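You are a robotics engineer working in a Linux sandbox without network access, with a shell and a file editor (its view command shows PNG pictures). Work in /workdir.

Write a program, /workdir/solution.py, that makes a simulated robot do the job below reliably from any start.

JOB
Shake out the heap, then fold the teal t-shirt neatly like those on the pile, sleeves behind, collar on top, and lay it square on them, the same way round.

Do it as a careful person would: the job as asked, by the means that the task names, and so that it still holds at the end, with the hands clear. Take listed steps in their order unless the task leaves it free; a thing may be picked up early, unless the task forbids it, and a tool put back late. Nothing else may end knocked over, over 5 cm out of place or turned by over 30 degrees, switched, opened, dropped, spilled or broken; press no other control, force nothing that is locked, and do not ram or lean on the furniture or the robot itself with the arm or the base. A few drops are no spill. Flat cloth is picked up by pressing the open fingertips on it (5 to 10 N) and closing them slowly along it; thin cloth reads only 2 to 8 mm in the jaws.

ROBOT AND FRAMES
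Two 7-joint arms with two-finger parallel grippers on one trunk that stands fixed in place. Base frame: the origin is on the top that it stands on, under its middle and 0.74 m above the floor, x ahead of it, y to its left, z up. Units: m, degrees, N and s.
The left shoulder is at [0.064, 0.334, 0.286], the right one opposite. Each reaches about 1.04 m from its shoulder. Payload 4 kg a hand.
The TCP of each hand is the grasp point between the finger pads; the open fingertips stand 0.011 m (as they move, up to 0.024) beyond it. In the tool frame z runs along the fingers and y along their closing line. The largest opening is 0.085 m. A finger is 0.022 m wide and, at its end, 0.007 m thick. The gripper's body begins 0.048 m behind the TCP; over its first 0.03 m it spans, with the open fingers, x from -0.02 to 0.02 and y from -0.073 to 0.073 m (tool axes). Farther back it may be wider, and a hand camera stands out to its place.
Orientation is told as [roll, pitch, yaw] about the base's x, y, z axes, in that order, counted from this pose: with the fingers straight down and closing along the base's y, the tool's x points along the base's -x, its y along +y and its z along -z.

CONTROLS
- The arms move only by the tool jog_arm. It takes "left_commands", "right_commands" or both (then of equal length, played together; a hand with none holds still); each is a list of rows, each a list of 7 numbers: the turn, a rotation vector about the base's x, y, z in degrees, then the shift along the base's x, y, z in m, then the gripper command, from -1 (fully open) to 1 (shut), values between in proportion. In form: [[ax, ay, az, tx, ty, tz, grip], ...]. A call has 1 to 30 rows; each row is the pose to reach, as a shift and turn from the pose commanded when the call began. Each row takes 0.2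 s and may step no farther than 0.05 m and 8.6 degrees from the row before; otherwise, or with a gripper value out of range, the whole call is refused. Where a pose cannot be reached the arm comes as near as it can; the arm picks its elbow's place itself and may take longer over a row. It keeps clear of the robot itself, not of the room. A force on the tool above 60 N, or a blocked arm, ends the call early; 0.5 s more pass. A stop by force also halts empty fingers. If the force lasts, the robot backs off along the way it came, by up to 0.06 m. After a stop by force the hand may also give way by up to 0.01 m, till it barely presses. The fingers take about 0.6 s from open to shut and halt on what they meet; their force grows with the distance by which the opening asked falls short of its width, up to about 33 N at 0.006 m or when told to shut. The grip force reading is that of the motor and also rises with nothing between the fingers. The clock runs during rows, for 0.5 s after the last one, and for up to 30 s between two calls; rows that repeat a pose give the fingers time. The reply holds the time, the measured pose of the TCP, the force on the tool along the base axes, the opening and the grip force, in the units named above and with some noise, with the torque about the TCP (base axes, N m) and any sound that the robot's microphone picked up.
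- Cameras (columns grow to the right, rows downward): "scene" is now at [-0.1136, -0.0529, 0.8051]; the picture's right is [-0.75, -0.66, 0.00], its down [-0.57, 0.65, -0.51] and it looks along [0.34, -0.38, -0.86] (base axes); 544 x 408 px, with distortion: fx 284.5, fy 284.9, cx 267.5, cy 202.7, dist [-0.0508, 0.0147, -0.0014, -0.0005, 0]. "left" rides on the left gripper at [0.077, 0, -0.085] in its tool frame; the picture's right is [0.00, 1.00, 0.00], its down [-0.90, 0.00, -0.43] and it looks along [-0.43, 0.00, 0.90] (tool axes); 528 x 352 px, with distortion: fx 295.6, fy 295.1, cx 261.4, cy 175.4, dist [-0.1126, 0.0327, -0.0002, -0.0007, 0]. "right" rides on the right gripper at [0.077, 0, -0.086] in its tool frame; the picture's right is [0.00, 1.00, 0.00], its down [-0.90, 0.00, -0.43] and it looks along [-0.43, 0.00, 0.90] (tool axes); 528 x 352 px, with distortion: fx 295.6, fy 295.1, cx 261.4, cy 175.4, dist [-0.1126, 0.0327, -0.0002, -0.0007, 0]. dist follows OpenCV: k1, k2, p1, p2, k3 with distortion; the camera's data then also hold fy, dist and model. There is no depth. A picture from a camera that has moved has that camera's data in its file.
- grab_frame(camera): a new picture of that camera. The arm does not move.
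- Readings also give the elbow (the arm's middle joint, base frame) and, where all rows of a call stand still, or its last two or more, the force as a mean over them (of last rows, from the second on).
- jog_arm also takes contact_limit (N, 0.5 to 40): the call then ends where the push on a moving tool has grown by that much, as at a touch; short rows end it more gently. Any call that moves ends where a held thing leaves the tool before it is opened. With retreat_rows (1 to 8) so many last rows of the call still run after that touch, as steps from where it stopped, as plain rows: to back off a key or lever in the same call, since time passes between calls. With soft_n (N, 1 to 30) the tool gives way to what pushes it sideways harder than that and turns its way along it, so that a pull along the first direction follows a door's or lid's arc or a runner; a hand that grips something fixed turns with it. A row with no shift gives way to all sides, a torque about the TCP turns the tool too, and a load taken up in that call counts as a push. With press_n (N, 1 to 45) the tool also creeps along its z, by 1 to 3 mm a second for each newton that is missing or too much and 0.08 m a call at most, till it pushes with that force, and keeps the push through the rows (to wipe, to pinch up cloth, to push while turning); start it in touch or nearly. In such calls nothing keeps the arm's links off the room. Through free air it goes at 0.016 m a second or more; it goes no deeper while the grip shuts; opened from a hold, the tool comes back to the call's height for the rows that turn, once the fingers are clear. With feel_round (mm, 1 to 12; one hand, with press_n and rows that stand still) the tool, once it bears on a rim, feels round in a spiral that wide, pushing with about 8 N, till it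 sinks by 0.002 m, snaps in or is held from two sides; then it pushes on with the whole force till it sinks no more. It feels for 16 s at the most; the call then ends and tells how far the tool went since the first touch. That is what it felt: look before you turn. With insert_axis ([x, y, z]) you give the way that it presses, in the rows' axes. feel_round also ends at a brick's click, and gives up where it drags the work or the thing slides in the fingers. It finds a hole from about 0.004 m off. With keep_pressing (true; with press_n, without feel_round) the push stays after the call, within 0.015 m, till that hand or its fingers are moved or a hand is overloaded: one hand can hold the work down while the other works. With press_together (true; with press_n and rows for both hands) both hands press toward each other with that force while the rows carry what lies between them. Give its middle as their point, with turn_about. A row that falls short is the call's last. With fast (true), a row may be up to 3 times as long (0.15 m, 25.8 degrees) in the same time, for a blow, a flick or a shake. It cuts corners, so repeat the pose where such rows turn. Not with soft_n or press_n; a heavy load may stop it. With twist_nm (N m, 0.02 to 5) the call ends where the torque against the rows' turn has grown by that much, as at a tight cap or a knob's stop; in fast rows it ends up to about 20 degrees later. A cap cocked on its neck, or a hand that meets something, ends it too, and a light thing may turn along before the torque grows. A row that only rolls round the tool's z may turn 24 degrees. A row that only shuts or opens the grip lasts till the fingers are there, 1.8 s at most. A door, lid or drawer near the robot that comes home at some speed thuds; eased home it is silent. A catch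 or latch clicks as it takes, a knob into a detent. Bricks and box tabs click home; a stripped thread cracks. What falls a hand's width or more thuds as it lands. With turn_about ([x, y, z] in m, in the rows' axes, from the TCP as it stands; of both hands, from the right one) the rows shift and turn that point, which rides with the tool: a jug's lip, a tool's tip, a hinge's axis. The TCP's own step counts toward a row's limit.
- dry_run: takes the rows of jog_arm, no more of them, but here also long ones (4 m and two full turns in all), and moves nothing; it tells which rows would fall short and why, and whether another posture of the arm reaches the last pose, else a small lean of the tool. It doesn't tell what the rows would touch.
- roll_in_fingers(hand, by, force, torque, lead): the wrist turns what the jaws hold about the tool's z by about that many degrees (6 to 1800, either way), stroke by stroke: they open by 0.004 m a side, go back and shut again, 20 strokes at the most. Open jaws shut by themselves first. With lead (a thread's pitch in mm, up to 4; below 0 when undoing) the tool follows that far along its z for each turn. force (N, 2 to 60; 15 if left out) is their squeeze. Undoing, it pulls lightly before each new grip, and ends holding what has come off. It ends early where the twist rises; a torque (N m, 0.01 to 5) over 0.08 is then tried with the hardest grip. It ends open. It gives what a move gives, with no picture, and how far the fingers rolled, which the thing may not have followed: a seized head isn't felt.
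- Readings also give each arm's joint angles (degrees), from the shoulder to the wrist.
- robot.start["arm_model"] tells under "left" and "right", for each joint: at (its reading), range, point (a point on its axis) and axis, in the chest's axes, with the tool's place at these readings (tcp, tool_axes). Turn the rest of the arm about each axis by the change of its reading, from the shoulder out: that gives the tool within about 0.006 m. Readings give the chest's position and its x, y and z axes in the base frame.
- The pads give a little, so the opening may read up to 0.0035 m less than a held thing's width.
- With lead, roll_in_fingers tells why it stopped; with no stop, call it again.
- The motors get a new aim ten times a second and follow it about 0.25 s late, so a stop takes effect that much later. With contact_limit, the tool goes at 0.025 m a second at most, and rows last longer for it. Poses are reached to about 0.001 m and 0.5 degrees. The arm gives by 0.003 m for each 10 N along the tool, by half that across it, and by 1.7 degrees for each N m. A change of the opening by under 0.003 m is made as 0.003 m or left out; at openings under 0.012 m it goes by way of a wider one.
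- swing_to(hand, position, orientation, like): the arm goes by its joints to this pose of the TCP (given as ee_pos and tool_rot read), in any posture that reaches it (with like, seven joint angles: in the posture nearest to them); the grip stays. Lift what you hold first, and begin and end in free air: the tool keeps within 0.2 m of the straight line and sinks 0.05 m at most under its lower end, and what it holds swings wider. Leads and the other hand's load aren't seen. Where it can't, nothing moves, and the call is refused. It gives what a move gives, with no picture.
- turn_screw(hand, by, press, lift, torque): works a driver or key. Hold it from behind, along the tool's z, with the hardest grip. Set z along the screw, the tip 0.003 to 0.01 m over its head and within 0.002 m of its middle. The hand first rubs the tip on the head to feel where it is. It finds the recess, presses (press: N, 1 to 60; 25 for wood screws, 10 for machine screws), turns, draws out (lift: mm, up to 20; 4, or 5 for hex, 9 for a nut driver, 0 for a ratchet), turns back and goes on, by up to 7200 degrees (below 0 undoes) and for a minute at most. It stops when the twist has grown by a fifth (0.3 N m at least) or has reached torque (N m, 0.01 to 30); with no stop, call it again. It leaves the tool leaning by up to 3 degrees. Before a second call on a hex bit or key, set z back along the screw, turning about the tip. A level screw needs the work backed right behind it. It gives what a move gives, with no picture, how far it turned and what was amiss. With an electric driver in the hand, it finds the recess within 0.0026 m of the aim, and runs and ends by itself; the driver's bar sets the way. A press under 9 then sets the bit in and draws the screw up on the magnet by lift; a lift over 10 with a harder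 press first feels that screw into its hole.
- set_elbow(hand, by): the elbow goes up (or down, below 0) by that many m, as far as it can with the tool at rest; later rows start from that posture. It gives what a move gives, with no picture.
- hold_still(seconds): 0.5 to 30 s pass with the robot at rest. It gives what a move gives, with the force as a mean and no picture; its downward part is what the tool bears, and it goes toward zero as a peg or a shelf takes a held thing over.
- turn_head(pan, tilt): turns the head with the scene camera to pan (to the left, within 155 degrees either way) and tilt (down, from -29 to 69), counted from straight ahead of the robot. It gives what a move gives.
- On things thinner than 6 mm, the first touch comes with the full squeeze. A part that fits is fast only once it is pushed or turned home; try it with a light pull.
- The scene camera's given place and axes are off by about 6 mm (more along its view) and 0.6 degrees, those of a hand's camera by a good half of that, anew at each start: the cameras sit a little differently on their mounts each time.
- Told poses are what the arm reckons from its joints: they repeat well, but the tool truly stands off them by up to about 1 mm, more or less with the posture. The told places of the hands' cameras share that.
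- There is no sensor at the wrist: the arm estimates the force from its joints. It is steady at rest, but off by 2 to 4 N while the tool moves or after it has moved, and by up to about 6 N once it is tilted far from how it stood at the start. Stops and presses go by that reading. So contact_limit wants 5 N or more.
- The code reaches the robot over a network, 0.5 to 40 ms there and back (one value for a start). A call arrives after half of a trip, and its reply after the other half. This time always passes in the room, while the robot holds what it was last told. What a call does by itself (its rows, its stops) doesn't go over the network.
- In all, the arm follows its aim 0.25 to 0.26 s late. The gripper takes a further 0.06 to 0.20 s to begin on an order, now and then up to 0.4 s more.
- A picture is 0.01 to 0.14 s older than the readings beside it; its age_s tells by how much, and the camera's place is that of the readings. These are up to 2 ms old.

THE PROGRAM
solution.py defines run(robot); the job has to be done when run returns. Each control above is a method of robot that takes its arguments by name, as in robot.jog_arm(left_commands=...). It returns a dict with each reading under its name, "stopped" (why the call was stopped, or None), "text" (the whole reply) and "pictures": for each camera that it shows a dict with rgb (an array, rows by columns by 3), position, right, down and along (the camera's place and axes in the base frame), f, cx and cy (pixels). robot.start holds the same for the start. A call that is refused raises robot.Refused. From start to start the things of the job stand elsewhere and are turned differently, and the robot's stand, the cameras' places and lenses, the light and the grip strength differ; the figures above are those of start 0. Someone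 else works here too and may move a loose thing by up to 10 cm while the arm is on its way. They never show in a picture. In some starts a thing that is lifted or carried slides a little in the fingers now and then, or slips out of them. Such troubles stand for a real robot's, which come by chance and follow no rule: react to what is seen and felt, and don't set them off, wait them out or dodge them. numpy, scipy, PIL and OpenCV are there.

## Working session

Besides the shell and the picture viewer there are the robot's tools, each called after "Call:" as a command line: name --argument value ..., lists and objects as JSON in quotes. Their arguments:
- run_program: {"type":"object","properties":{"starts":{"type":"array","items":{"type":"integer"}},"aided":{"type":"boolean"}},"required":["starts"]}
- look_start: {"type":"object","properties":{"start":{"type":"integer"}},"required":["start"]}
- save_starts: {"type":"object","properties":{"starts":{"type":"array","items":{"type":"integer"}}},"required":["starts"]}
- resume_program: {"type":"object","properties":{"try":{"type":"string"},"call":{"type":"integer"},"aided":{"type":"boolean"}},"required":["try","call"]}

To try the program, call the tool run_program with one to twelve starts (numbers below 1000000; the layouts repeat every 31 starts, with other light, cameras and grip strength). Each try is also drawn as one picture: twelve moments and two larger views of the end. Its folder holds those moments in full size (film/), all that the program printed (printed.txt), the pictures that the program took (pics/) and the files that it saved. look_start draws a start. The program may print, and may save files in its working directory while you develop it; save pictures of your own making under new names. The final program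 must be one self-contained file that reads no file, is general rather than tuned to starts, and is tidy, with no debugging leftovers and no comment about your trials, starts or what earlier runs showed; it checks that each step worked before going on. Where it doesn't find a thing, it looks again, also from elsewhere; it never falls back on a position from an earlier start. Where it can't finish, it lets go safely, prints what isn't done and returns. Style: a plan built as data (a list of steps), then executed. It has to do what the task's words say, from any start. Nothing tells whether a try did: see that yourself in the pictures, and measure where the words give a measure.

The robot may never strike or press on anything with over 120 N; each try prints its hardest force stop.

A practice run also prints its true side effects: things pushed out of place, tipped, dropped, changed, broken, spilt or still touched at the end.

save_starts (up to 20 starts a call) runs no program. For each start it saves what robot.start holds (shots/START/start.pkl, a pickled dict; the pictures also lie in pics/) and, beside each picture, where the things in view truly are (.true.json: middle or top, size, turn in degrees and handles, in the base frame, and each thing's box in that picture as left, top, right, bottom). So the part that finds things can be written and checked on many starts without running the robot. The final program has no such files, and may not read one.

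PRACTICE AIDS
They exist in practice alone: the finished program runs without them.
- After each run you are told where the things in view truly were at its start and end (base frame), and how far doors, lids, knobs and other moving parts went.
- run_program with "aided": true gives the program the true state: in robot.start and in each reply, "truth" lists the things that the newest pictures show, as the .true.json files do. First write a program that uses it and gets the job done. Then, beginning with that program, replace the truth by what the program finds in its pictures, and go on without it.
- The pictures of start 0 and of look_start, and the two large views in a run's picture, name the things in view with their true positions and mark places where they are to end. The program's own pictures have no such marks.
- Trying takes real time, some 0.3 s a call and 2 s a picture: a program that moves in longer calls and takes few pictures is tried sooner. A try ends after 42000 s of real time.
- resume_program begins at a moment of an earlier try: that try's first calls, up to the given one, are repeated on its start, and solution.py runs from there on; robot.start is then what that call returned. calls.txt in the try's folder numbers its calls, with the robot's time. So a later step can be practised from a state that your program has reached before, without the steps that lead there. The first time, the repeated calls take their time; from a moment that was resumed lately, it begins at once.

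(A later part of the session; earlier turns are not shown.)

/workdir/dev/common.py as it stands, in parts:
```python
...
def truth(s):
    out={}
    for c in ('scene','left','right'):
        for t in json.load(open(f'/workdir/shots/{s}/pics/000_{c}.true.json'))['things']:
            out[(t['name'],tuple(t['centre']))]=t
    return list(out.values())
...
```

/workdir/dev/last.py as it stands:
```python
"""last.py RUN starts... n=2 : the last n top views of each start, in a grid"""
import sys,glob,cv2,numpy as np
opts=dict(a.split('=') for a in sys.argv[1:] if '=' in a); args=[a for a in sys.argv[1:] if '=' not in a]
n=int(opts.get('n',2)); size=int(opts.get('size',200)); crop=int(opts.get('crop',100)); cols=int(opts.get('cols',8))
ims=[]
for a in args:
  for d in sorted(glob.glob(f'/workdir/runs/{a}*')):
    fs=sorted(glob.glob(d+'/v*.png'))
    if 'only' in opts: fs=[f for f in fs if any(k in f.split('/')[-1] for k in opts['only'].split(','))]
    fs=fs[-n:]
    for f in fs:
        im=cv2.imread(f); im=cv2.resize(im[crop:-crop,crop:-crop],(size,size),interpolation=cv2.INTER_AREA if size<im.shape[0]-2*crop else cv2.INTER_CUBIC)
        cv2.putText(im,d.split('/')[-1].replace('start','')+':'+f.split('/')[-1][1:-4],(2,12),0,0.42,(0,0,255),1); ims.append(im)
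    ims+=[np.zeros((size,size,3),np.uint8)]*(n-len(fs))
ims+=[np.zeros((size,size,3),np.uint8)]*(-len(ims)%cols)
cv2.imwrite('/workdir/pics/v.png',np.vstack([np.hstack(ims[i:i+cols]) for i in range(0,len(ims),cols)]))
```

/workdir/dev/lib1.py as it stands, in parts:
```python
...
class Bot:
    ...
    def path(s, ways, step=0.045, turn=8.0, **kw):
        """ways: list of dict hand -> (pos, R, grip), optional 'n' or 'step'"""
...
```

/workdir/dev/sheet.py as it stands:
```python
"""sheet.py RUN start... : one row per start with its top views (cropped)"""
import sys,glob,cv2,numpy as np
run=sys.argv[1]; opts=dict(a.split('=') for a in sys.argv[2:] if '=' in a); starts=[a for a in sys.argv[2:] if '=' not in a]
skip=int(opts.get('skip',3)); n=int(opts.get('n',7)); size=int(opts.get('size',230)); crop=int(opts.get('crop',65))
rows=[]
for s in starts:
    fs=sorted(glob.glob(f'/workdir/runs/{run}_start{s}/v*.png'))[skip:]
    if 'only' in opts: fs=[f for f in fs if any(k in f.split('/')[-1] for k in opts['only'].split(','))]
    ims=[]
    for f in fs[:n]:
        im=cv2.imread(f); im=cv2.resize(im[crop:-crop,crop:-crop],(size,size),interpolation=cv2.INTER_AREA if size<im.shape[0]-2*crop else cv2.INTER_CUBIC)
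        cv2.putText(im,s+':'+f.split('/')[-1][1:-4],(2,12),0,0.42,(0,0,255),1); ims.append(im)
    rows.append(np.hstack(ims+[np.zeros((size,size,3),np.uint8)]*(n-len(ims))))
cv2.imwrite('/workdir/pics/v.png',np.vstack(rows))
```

View /workdir/pics/v.png

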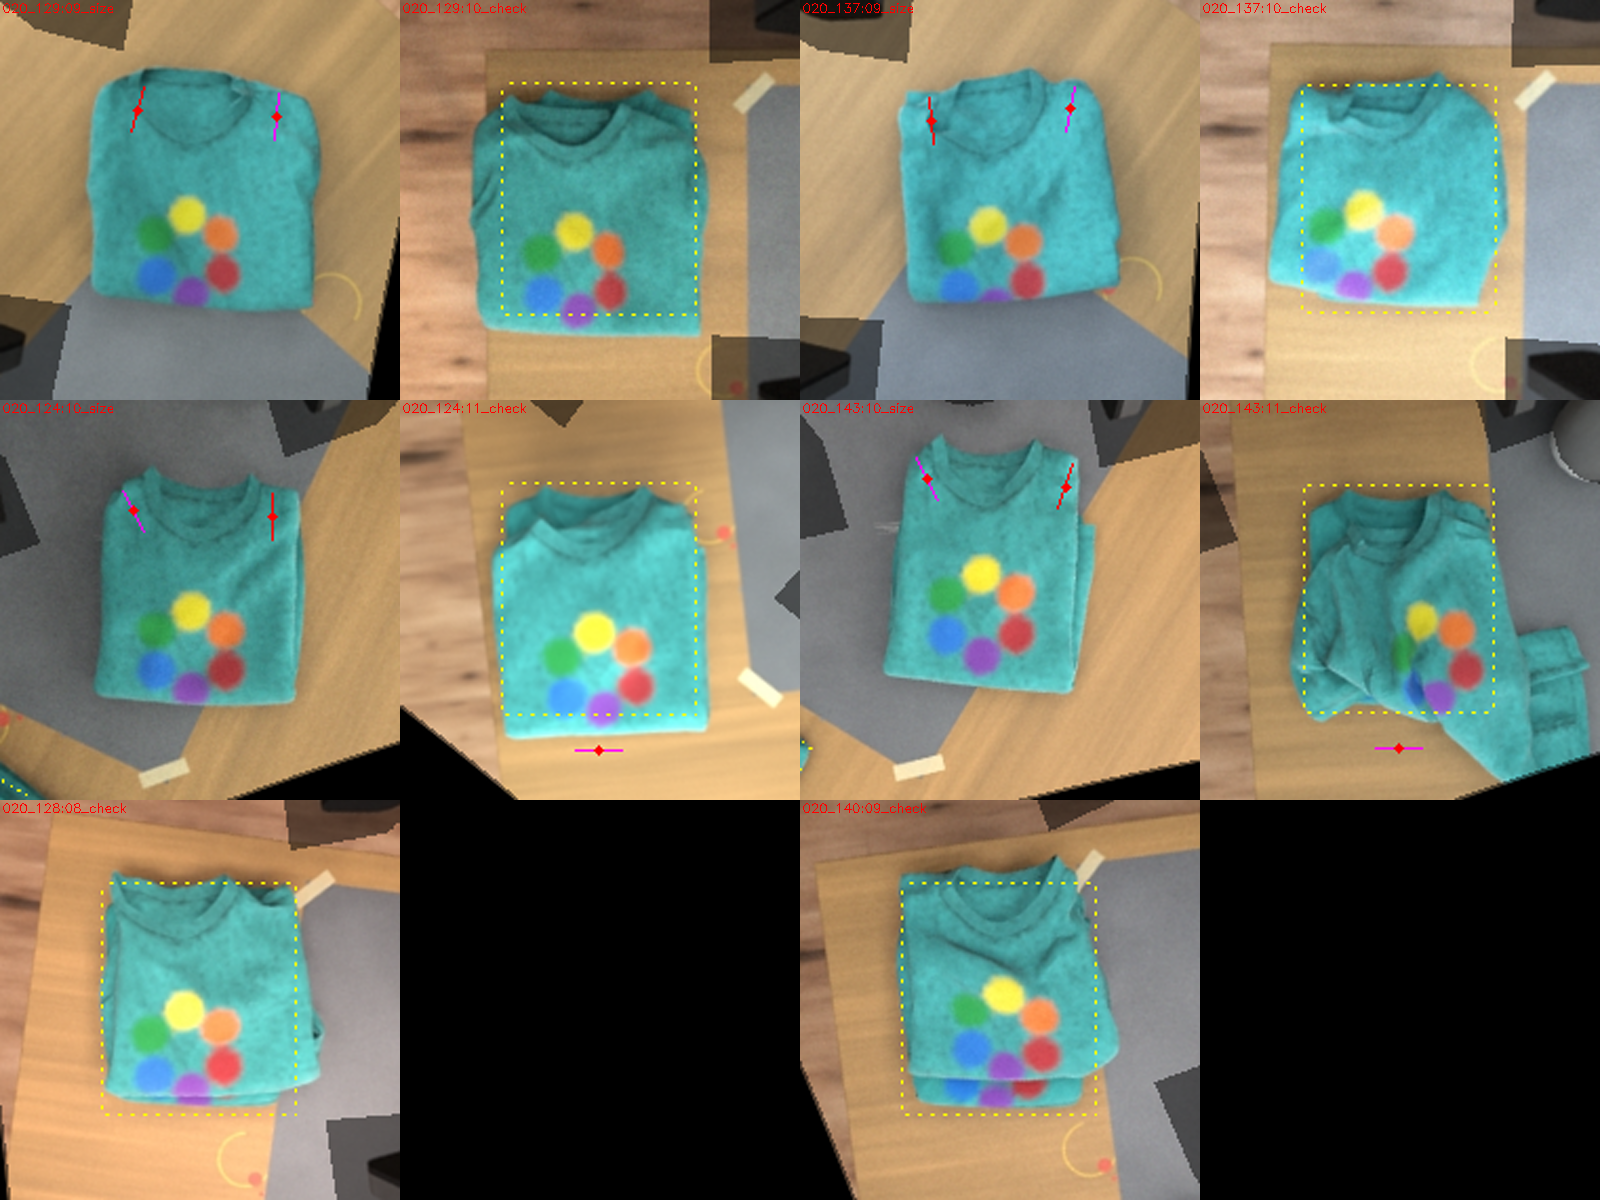

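```bash
cd /workdir
grep -n "side_slide" -r old/src_018/*.py | cut -c1-220; for s in 98 106 110 113; do echo == $s; grep -h "variant\|outline\|pinched" runs/018_start$s/log.txt | cut -c14-150 | tail -n +4 | head -8; done; python3 -c "
import sys; sys.path.insert(0,'dev')
from common import truth
print([t for t in truth(5) if 'shirt' in t['name']])"; python3 dev/last.py 016_ 017_ only=stack,check,half,size n=2 size=200 crop=110 cols=8
```

```text
old/src_018/e_routes.py:15:    side_gap, side_inset, side_pull, tip_inset, side_slide = 0.042, 0.005, 0.005, 0.022, 0.0
old/src_018/e_routes.py:165:        slide = Tune.side_slide * gap / 2
old/src_018/f_steps.py:291:            creases -= np.where(np.abs(shift) < 0.035, shift, 0.012 * (1 - Tune.side_slide))
old/src_018/v6.py:2:_V={1:dict(side_slide=1.0),
old/src_018/v6.py:3:    2:dict(tuck_slide=0.0,tuck_inset=0.012,side_slide=1.0,tuck_to=0.015),
old/src_018/v6.py:5:    6:dict(tuck_lean=45,tuck_back=0.0,side_slide=1.0,sleeve_crease=-0.02),
old/src_018/v6.py:6:    16:dict(tuck_to=0.03,side_slide=1.0,side_pull=0.02),
old/src_018/v6.py:7:    18:dict(tuck_gap=0.034,tuck_to=0.02,side_slide=1.0,side_rise=0.07),
old/src_018/v6.py:9:    26:dict(side_slide=1.0,tuck_to=0.018),
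old/src_018/v6.py:11:    13:dict(carry_inset=0.025,carry_gap=0.08,half_at=0.235,side_slide=1.0),
old/src_018/v6.py:12:    20:dict(carry_sides=True,carry_gap=0.045,carry_inset=0.01,side_slide=1.0),
== 98
   outline s -0.001 0.447 0.03:-108/97 0.06:-137/150 0.12:-185/209 0.18:-174/206 0.24:-152/160 0.30:-157/159 0.36:-160/154 0.40:-159/154
   pinched l w0.0024 g38 z0.026 F[-3.1, -2.5, 6.9] r w0.0024 g38 z0.026 F[2.1, -0.2, 6.2]
   outline s 0.004 0.449 0.03:-92/98 0.06:-130/103 0.12:-182/106 0.18:-174/106 0.24:-140/106 0.30:-142/108 0.36:-142/110 0.40:-142/110
   pinched l w0.0020 g38 z0.026 F[-4.1, 2.4, 6.5] r w0.0024 g38 z0.027 F[1.2, 0.7, 7.2]
   outline s 0.011 0.461 0.03:-71/91 0.06:-90/109 0.12:-88/111 0.18:-85/109 0.24:-85/109 0.30:-87/107 0.36:-87/105 0.40:-85/103
   outline s 0.0 0.45 0.03:-96/95 0.06:-102/96 0.12:-98/100 0.18:-96/98 0.24:-96/98 0.30:-98/96 0.36:-97/95 0.40:-95/93
   outline s 0.0 0.45 0.03:-96/95 0.06:-102/96 0.12:-98/100 0.18:-96/98 0.24:-96/98 0.30:-98/96 0.36:-97/95 0.40:-95/93
   pinched l w0.0032 g37 z0.029 F[-2.0, -2.3, -0.5] r w0.0036 g32 z0.029 F[2.6, 1.1, 8.7]
== 106
   outline s -0.002 0.448 0.03:-111/100 0.06:-146/165 0.12:-188/236 0.18:-151/205 0.24:-154/158 0.30:-157/157 0.36:-159/157 0.40:-159/157
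   pinched l w0.0025 g34 z0.026 F[-2.1, 0.8, 10.4] r w0.0022 g33 z0.026 F[0.4, 0.9, 8.6]
   outline s 0.012 0.467 0.03:-82/62 0.06:-134/102 0.12:-186/98 0.18:-178/96 0.24:-152/94 0.30:-156/92 0.36:-158/96 0.40:-160/96
   pinched l w0.0036 g34 z0.027 F[0.9, -1.9, 8.1] r w0.0047 g6 z0.029 F[2.0, -2.1, 8.7]
   outline s 0.003 0.455 0.03:-82/79 0.06:-99/103 0.12:-89/99 0.18:-89/94 0.24:-89/93 0.30:-87/89 0.36:-87/91 0.40:-87/91
   outline s 0.0 0.451 0.03:-87/85 0.06:-102/98 0.12:-92/96 0.18:-91/91 0.24:-91/91 0.30:-88/87 0.36:-88/90 0.40:-88/90
   pinched l w0.0022 g34 z0.028 F[1.3, -0.6, 7.3] r w0.0025 g33 z0.028 F[1.2, 0.7, 6.9]
   pinched l w0.0043 g34 z0.032 F[0.7, 0.6, 8.1] r w0.0076 g13 z0.035 F[-0.4, 1.2, 3.5]
== 110
   outline s 0.0 0.435 0.03:-120/111 0.06:-153/167 0.12:-209/229 0.18:-179/201 0.24:-157/157 0.30:-157/157 0.36:-158/158 0.40:-159/157
   pinched l w0.0027 g32 z0.027 F[0.3, 0.2, 9.6] r w0.0027 g32 z0.028 F[0.1, -0.2, 7.5]
   outline s 0.012 0.444 0.03:-86/86 0.06:-144/102 0.12:-201/102 0.18:-178/102 0.24:-147/105 0.30:-146/112 0.36:-144/116 0.40:-144/118
   pinched l w0.0024 g33 z0.026 F[-2.2, 0.0, 7.2] r w0.0024 g33 z0.026 F[0.0, 3.0, 6.0]
   outline s 0.013 0.451 0.03:-87/81 0.06:-91/95 0.12:-93/95 0.18:-91/95 0.24:-89/97 0.30:-87/100 0.36:-87/101 0.40:-87/101
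   outline s -0.0 0.44 0.03:-89/93 0.06:-92/95 0.12:-93/93 0.18:-94/92 0.24:-94/93 0.30:-93/95 0.36:-94/94 0.40:-93/93
   outline s -0.0 0.441 0.03:-89/93 0.06:-92/95 0.12:-93/93 0.18:-94/92 0.24:-94/93 0.30:-93/95 0.36:-94/94 0.40:-93/93
   pinched l w0.0032 g22 z0.028 F[0.5, 0.9, 5.5] r w0.0040 g33 z0.029 F[0.0, -1.7, 8.3]
== 113
   outline s 0.001 0.434 0.03:-117/102 0.06:-160/163 0.12:-195/216 0.18:-156/190 0.24:-150/151 0.30:-151/149 0.36:-149/151 0.40:-151/155
   pinched l w0.0036 g20 z0.028 F[0.1, 2.1, 4.1] r w0.0029 g39 z0.025 F[1.8, -0.9, 9.8]
   outline s 0.005 0.431 0.03:-107/71 0.06:-151/99 0.12:-195/89 0.18:-157/81 0.24:-151/81 0.30:-151/83 0.36:-149/88 0.40:-149/89
   pinched l w0.0031 g40 z0.026 F[0.0, 1.5, 5.8] r w0.0036 g40 z0.028 F[1.6, -0.7, 9.4]
   outline s 0.004 0.441 0.03:-96/73 0.06:-99/93 0.12:-101/84 0.18:-99/77 0.24:-97/77 0.30:-95/79 0.36:-90/83 0.40:-85/87
   outline s -0.0 0.436 0.03:-88/87 0.06:-91/101 0.12:-93/91 0.18:-91/85 0.24:-89/85 0.30:-87/87 0.36:-82/92 0.40:-76/94
   pinched l w0.0036 g38 z0.028 F[2.0, 2.1, 6.7] r w0.0029 g37 z0.029 F[1.0, 2.6, 5.5]
   pinched l w0.0044 g19 z0.035 F[-1.4, 0.1, 2.0] r w0.0047 g40 z0.035 F[1.6, 0.3, 2.3]
[{'name': 'teal t-shirt', 'centre': [0.587, 0.054, 0.031], 'corners': [[0.551, -0.05, 0.002], [0.677, 0.098, 0.005], [0.627, 0.159, 0.004], [0.474, -0.008, 0.011]], 'top_z': 0.109, 'own_corners': [[0.573, 0.13, 0.001], [0.589, 0.059, 0.002], [0.491, -0.006, 0.001], [0.657, 0.114, 0.001]], 'lies_open': 0.21, 'neck': [0.571, -0.033, 0.005], 'box': [344, 140, 482, 280]}, {'name': 'folded teal t-shirt', 'centre': [0.596, -0.239, 0.031], 'size': [0.189, 0.229, 0.021], 'yaw': 180.0, 'tilt': 0, 'foot_top_z': [0.021, 0.042], 'box': [131, 165, 293, 278]}, {'name': 'folded teal t-shirt', 'centre': [0.586, -0.238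, 0.01], 'size': [0.189, 0.229, 0.021], 'yaw': 177.0, 'tilt': 0, 'foot_top_z': [-0.002, 0.022], 'box': [150, 152, 298, 239]}]
```

View /workdir/pics/v.png

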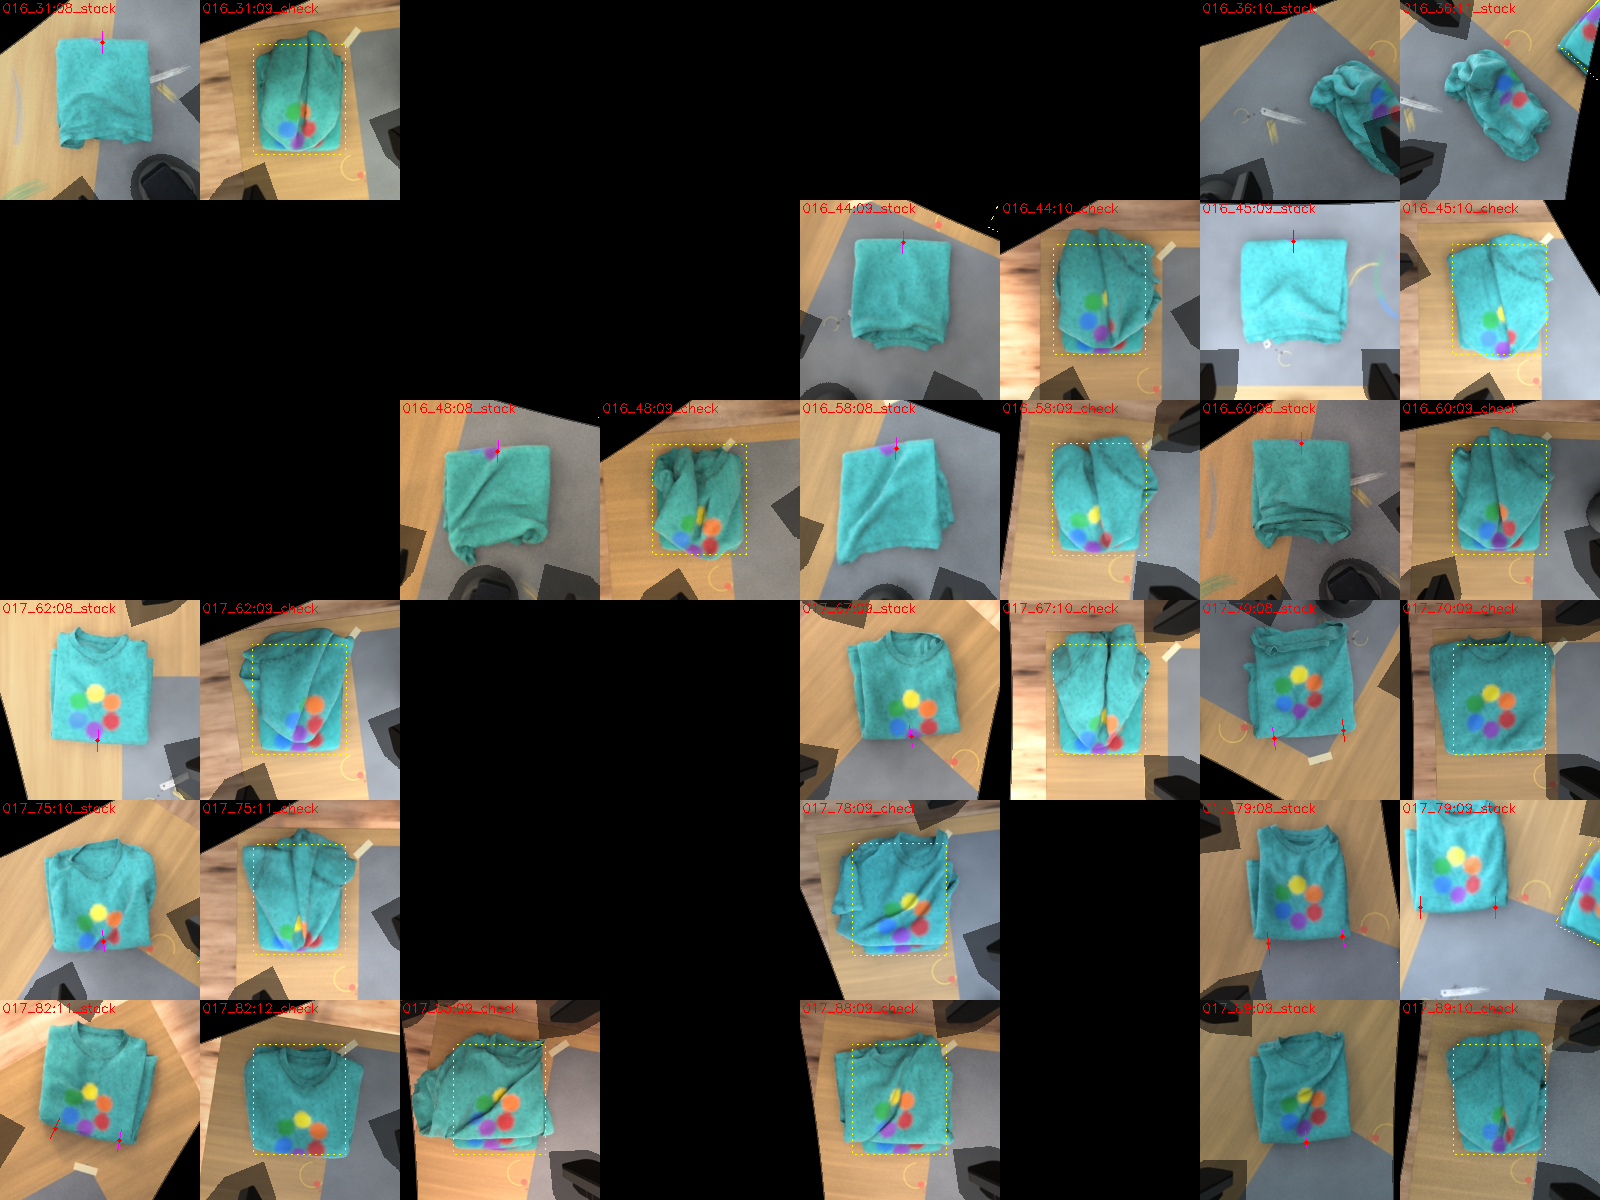

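```bash
cd /workdir; python3 dev/sheet.py 020 125 128 140 142 only=measure,side n=4 size=400 crop=75; for s in 125 128 140 142; do echo == $s; grep -h "lays" runs/020_start$s/log.txt | cut -c14-100; sed -n '/STEP measure/,/STEP trim/p' runs/020_start$s/log.txt | grep "outline\|truth\|route\|pinched" | cut -c14-170; done
```

```text
== 125
   lays {True: ([0.119, 0.142], -47.168, True, True, 23.966), False: ([0.375, -0.252], 
   truth own [[0.435, -0.166, 0.058], [0.39, -0.189, 0.064], [0.089, -0.032, 0.02], [0.351, 0.115, 0.012]] neck [0.144, 0.1, 0.002] top 0.076 open 0.69
   outline s -0.001 0.315 0.03:-104/98 0.06:-127/148 0.12:-133/197 0.18:-118/211 0.24:-119/152 0.30:-105/127 0.36:nan/nan 0.40:nan/nan
   route 0.5 l at [0.382, 0.139] yaw -43 lean 0/37
   pinched l w0.0025 g45 z0.028 F[0.1, -3.7, 6.1] r w0.0853 g0 z0.270 F[0.7, 1.5, 0.8]
   truth own [[0.522, -0.088, 0.009], [0.39, -0.188, 0.064], [0.09, -0.03, 0.02], [0.258, 0.022, 0.014]] neck [0.148, 0.099, 0.002] top 0.076 open 0.61
   outline s 0.003 0.428 0.03:-104/84 0.06:-126/102 0.12:-138/98 0.18:-124/96 0.24:-124/nan 0.30:-110/118 0.36:nan/126 0.40:nan/134
   route 0.2 l at [0.149, -0.109] yaw -43 lean 0/35
   pinched l w0.0029 g45 z0.029 F[2.2, 0.5, 6.4] r w0.0853 g0 z0.270 F[0.6, 1.5, 0.7]
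   truth own [[0.519, -0.09, 0.004], [0.323, -0.282, 0.002], [0.153, -0.038, 0.026], [0.259, 0.017, 0.015]] neck [0.141, 0.087, 0.002] top 0.054 open 0.61
   outline s 0.007 0.432 0.03:-106/78 0.06:-110/94 0.12:-110/96 0.18:-102/99 0.24:-108/nan 0.30:-123/124 0.36:-134/133 0.40:-136/136
== 128
   lays {True: ([0.12, 0.084], -37.664, True, True, 20.181), False: ([0.528, -0.181], 1
   truth own [[0.489, -0.17, 0.06], [0.455, -0.195, 0.058], [0.14, -0.19, 0.009], [0.359, 0.083, 0.005]] neck [0.164, 0.046, 0.002] top 0.077 open 0.72
   outline s -0.001 0.309 0.03:-120/106 0.06:-166/158 0.12:-200/196 0.18:-145/204 0.24:-131/149 0.30:-108/121 0.36:nan/nan 0.40:nan/nan
   route 0.0 l at [0.337, 0.131] yaw -34 lean 0/35
   pinched l w0.0030 g39 z0.027 F[-4.1, 1.0, 7.4] r w0.0215 g0 z0.216 F[1.4, 0.7, 1.8]
   truth own [[0.459, -0.177, 0.054], [0.453, -0.196, 0.06], [0.137, -0.184, 0.009], [0.273, -0.007, 0.024]] neck [0.171, 0.053, 0.002] top 0.082 open 0.58
   outline s 0.006 0.297 0.03:-95/85 0.06:-149/83 0.12:-194/81 0.18:-143/85 0.24:-125/nan 0.30:-104/nan 0.36:nan/nan 0.40:nan/nan
   route 0.0 l at [0.127, -0.179] yaw -34 lean 0/35
   pinched l w0.0033 g39 z0.026 F[-2.3, 3.5, 7.0] r w0.0215 g0 z0.216 F[1.4, 0.7, 1.8]
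   truth own [[0.459, -0.177, 0.054], [0.439, -0.19, 0.057], [0.241, -0.018, 0.026], [0.28, 0.0, 0.021]] neck [0.165, 0.045, 0.002] top 0.082 open 0.49
   outline s -0.0 0.33 0.03:-94/76 0.06:-96/77 0.12:-93/80 0.18:-97/89 0.24:-106/nan 0.30:-106/nan 0.36:nan/nan 0.40:nan/nan
== 140
   lays {True: ([0.159, 0.176], -52.592, True, True, 25.033), False: ([0.468, 0.002], -
   truth own [[0.45, -0.155, 0.064], [0.409, -0.223, 0.068], [0.135, -0.146, 0.001], [0.387, 0.122, 0.001]] neck [0.168, 0.075, 0.002] top 0.074 open 0.71
   truth own [[0.45, -0.155, 0.064], [0.409, -0.223, 0.068], [0.135, -0.146, 0.001], [0.387, 0.122, 0.001]] neck [0.168, 0.075, 0.002] top 0.074 open 0.71
   outline s 0.001 0.427 0.03:-118/105 0.06:-159/156 0.12:-210/184 0.18:-221/175 0.24:-134/132 0.30:-110/nan 0.36:nan/nan 0.40:nan/nan
   route 0.0 l at [0.386, 0.115] yaw -47 lean 0/35
   pinched l w0.0048 g32 z0.028 F[-1.8, -0.1, 7.0] r w0.0853 g0 z0.270 F[0.1, 0.2, 1.1]
   truth own [[0.439, -0.148, 0.055], [0.408, -0.218, 0.071], [0.135, -0.146, 0.001], [0.257, 0.029, 0.026]] neck [0.16, 0.073, 0.002] top 0.08 open 0.58
   outline s 0.007 0.434 0.03:-104/74 0.06:-144/74 0.12:-203/72 0.18:-214/nan 0.24:-130/nan 0.30:-107/nan 0.36:nan/nan 0.40:nan/nan
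   route 0.0 l at [0.117, -0.133] yaw -47 lean 0/35
   pinched l w0.0031 g32 z0.027 F[0.9, -0.5, 7.8] r w0.0853 g0 z0.270 F[0.8, 1.4, 1.7]
   truth own [[0.437, -0.148, 0.055], [0.402, -0.218, 0.072], [0.272, 0.004, 0.02], [0.29, 0.068, 0.02]] neck [0.184, 0.101, 0.002] top 0.084 open 0.46
   outline s 0.008 0.444 0.03:-62/107 0.06:-65/105 0.12:-75/100 0.18:nan/nan 0.24:nan/nan 0.30:nan/nan 0.36:nan/nan 0.40:nan/nan
== 142
   lays {True: ([0.136, 0.169], -46.899, True, True, 21.66), False: ([0.445, 0.043], -1
   truth own [[0.457, -0.137, 0.067], [0.424, -0.166, 0.063], [0.103, -0.036, 0.018], [0.387, 0.149, 0.007]] neck [0.17, 0.122, 0.002] top 0.083 open 0.68
   outline s -0.001 0.305 0.03:-119/101 0.06:-142/159 0.12:-147/198 0.18:-124/184 0.24:-113/149 0.30:nan/121 0.36:nan/nan 0.40:nan/nan
   route 16.9 l at [0.314, 0.181] yaw -58 lean 0/26 r at [0.392, 0.103] yaw -28 lean 30/44
   pinched l w0.0041 g6 z0.027 F[0.1, 1.0, 7.1] r w0.0064 g4 z0.029 F[1.3, -0.3, 7.7]
   truth own [[0.518, -0.076, 0.002], [0.422, -0.164, 0.063], [0.105, -0.023, 0.018], [0.298, 0.072, 0.026]] neck [0.182, 0.131, 0.002] top 0.08 open 0.56
   outline s -0.001 0.408 0.03:-119/90 0.06:-148/89 0.12:-141/75 0.18:-118/88 0.24:-109/nan 0.30:nan/122 0.36:nan/129 0.40:nan/121
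   route 20.4 l at [0.107, -0.039] yaw -58 lean 0/35 r at [0.209, -0.091] yaw -43 lean 24/51
   pinched l w0.0024 g21 z0.029 F[3.2, 3.0, 5.6] r w0.0024 g21 z0.027 F[1.3, -0.1, 5.1]
   truth own [[0.517, -0.075, 0.002], [0.425, -0.135, 0.057], [0.17, 0.078, 0.012], [0.299, 0.07, 0.023]] neck [0.182, 0.125, 0.002] top 0.077 open 0.47
   outline s 0.007 0.411 0.03:-48/87 0.06:-79/88 0.12:-59/76 0.18:-64/92 0.24:nan/nan 0.30:nan/126 0.36:nan/132 0.40:nan/123
```

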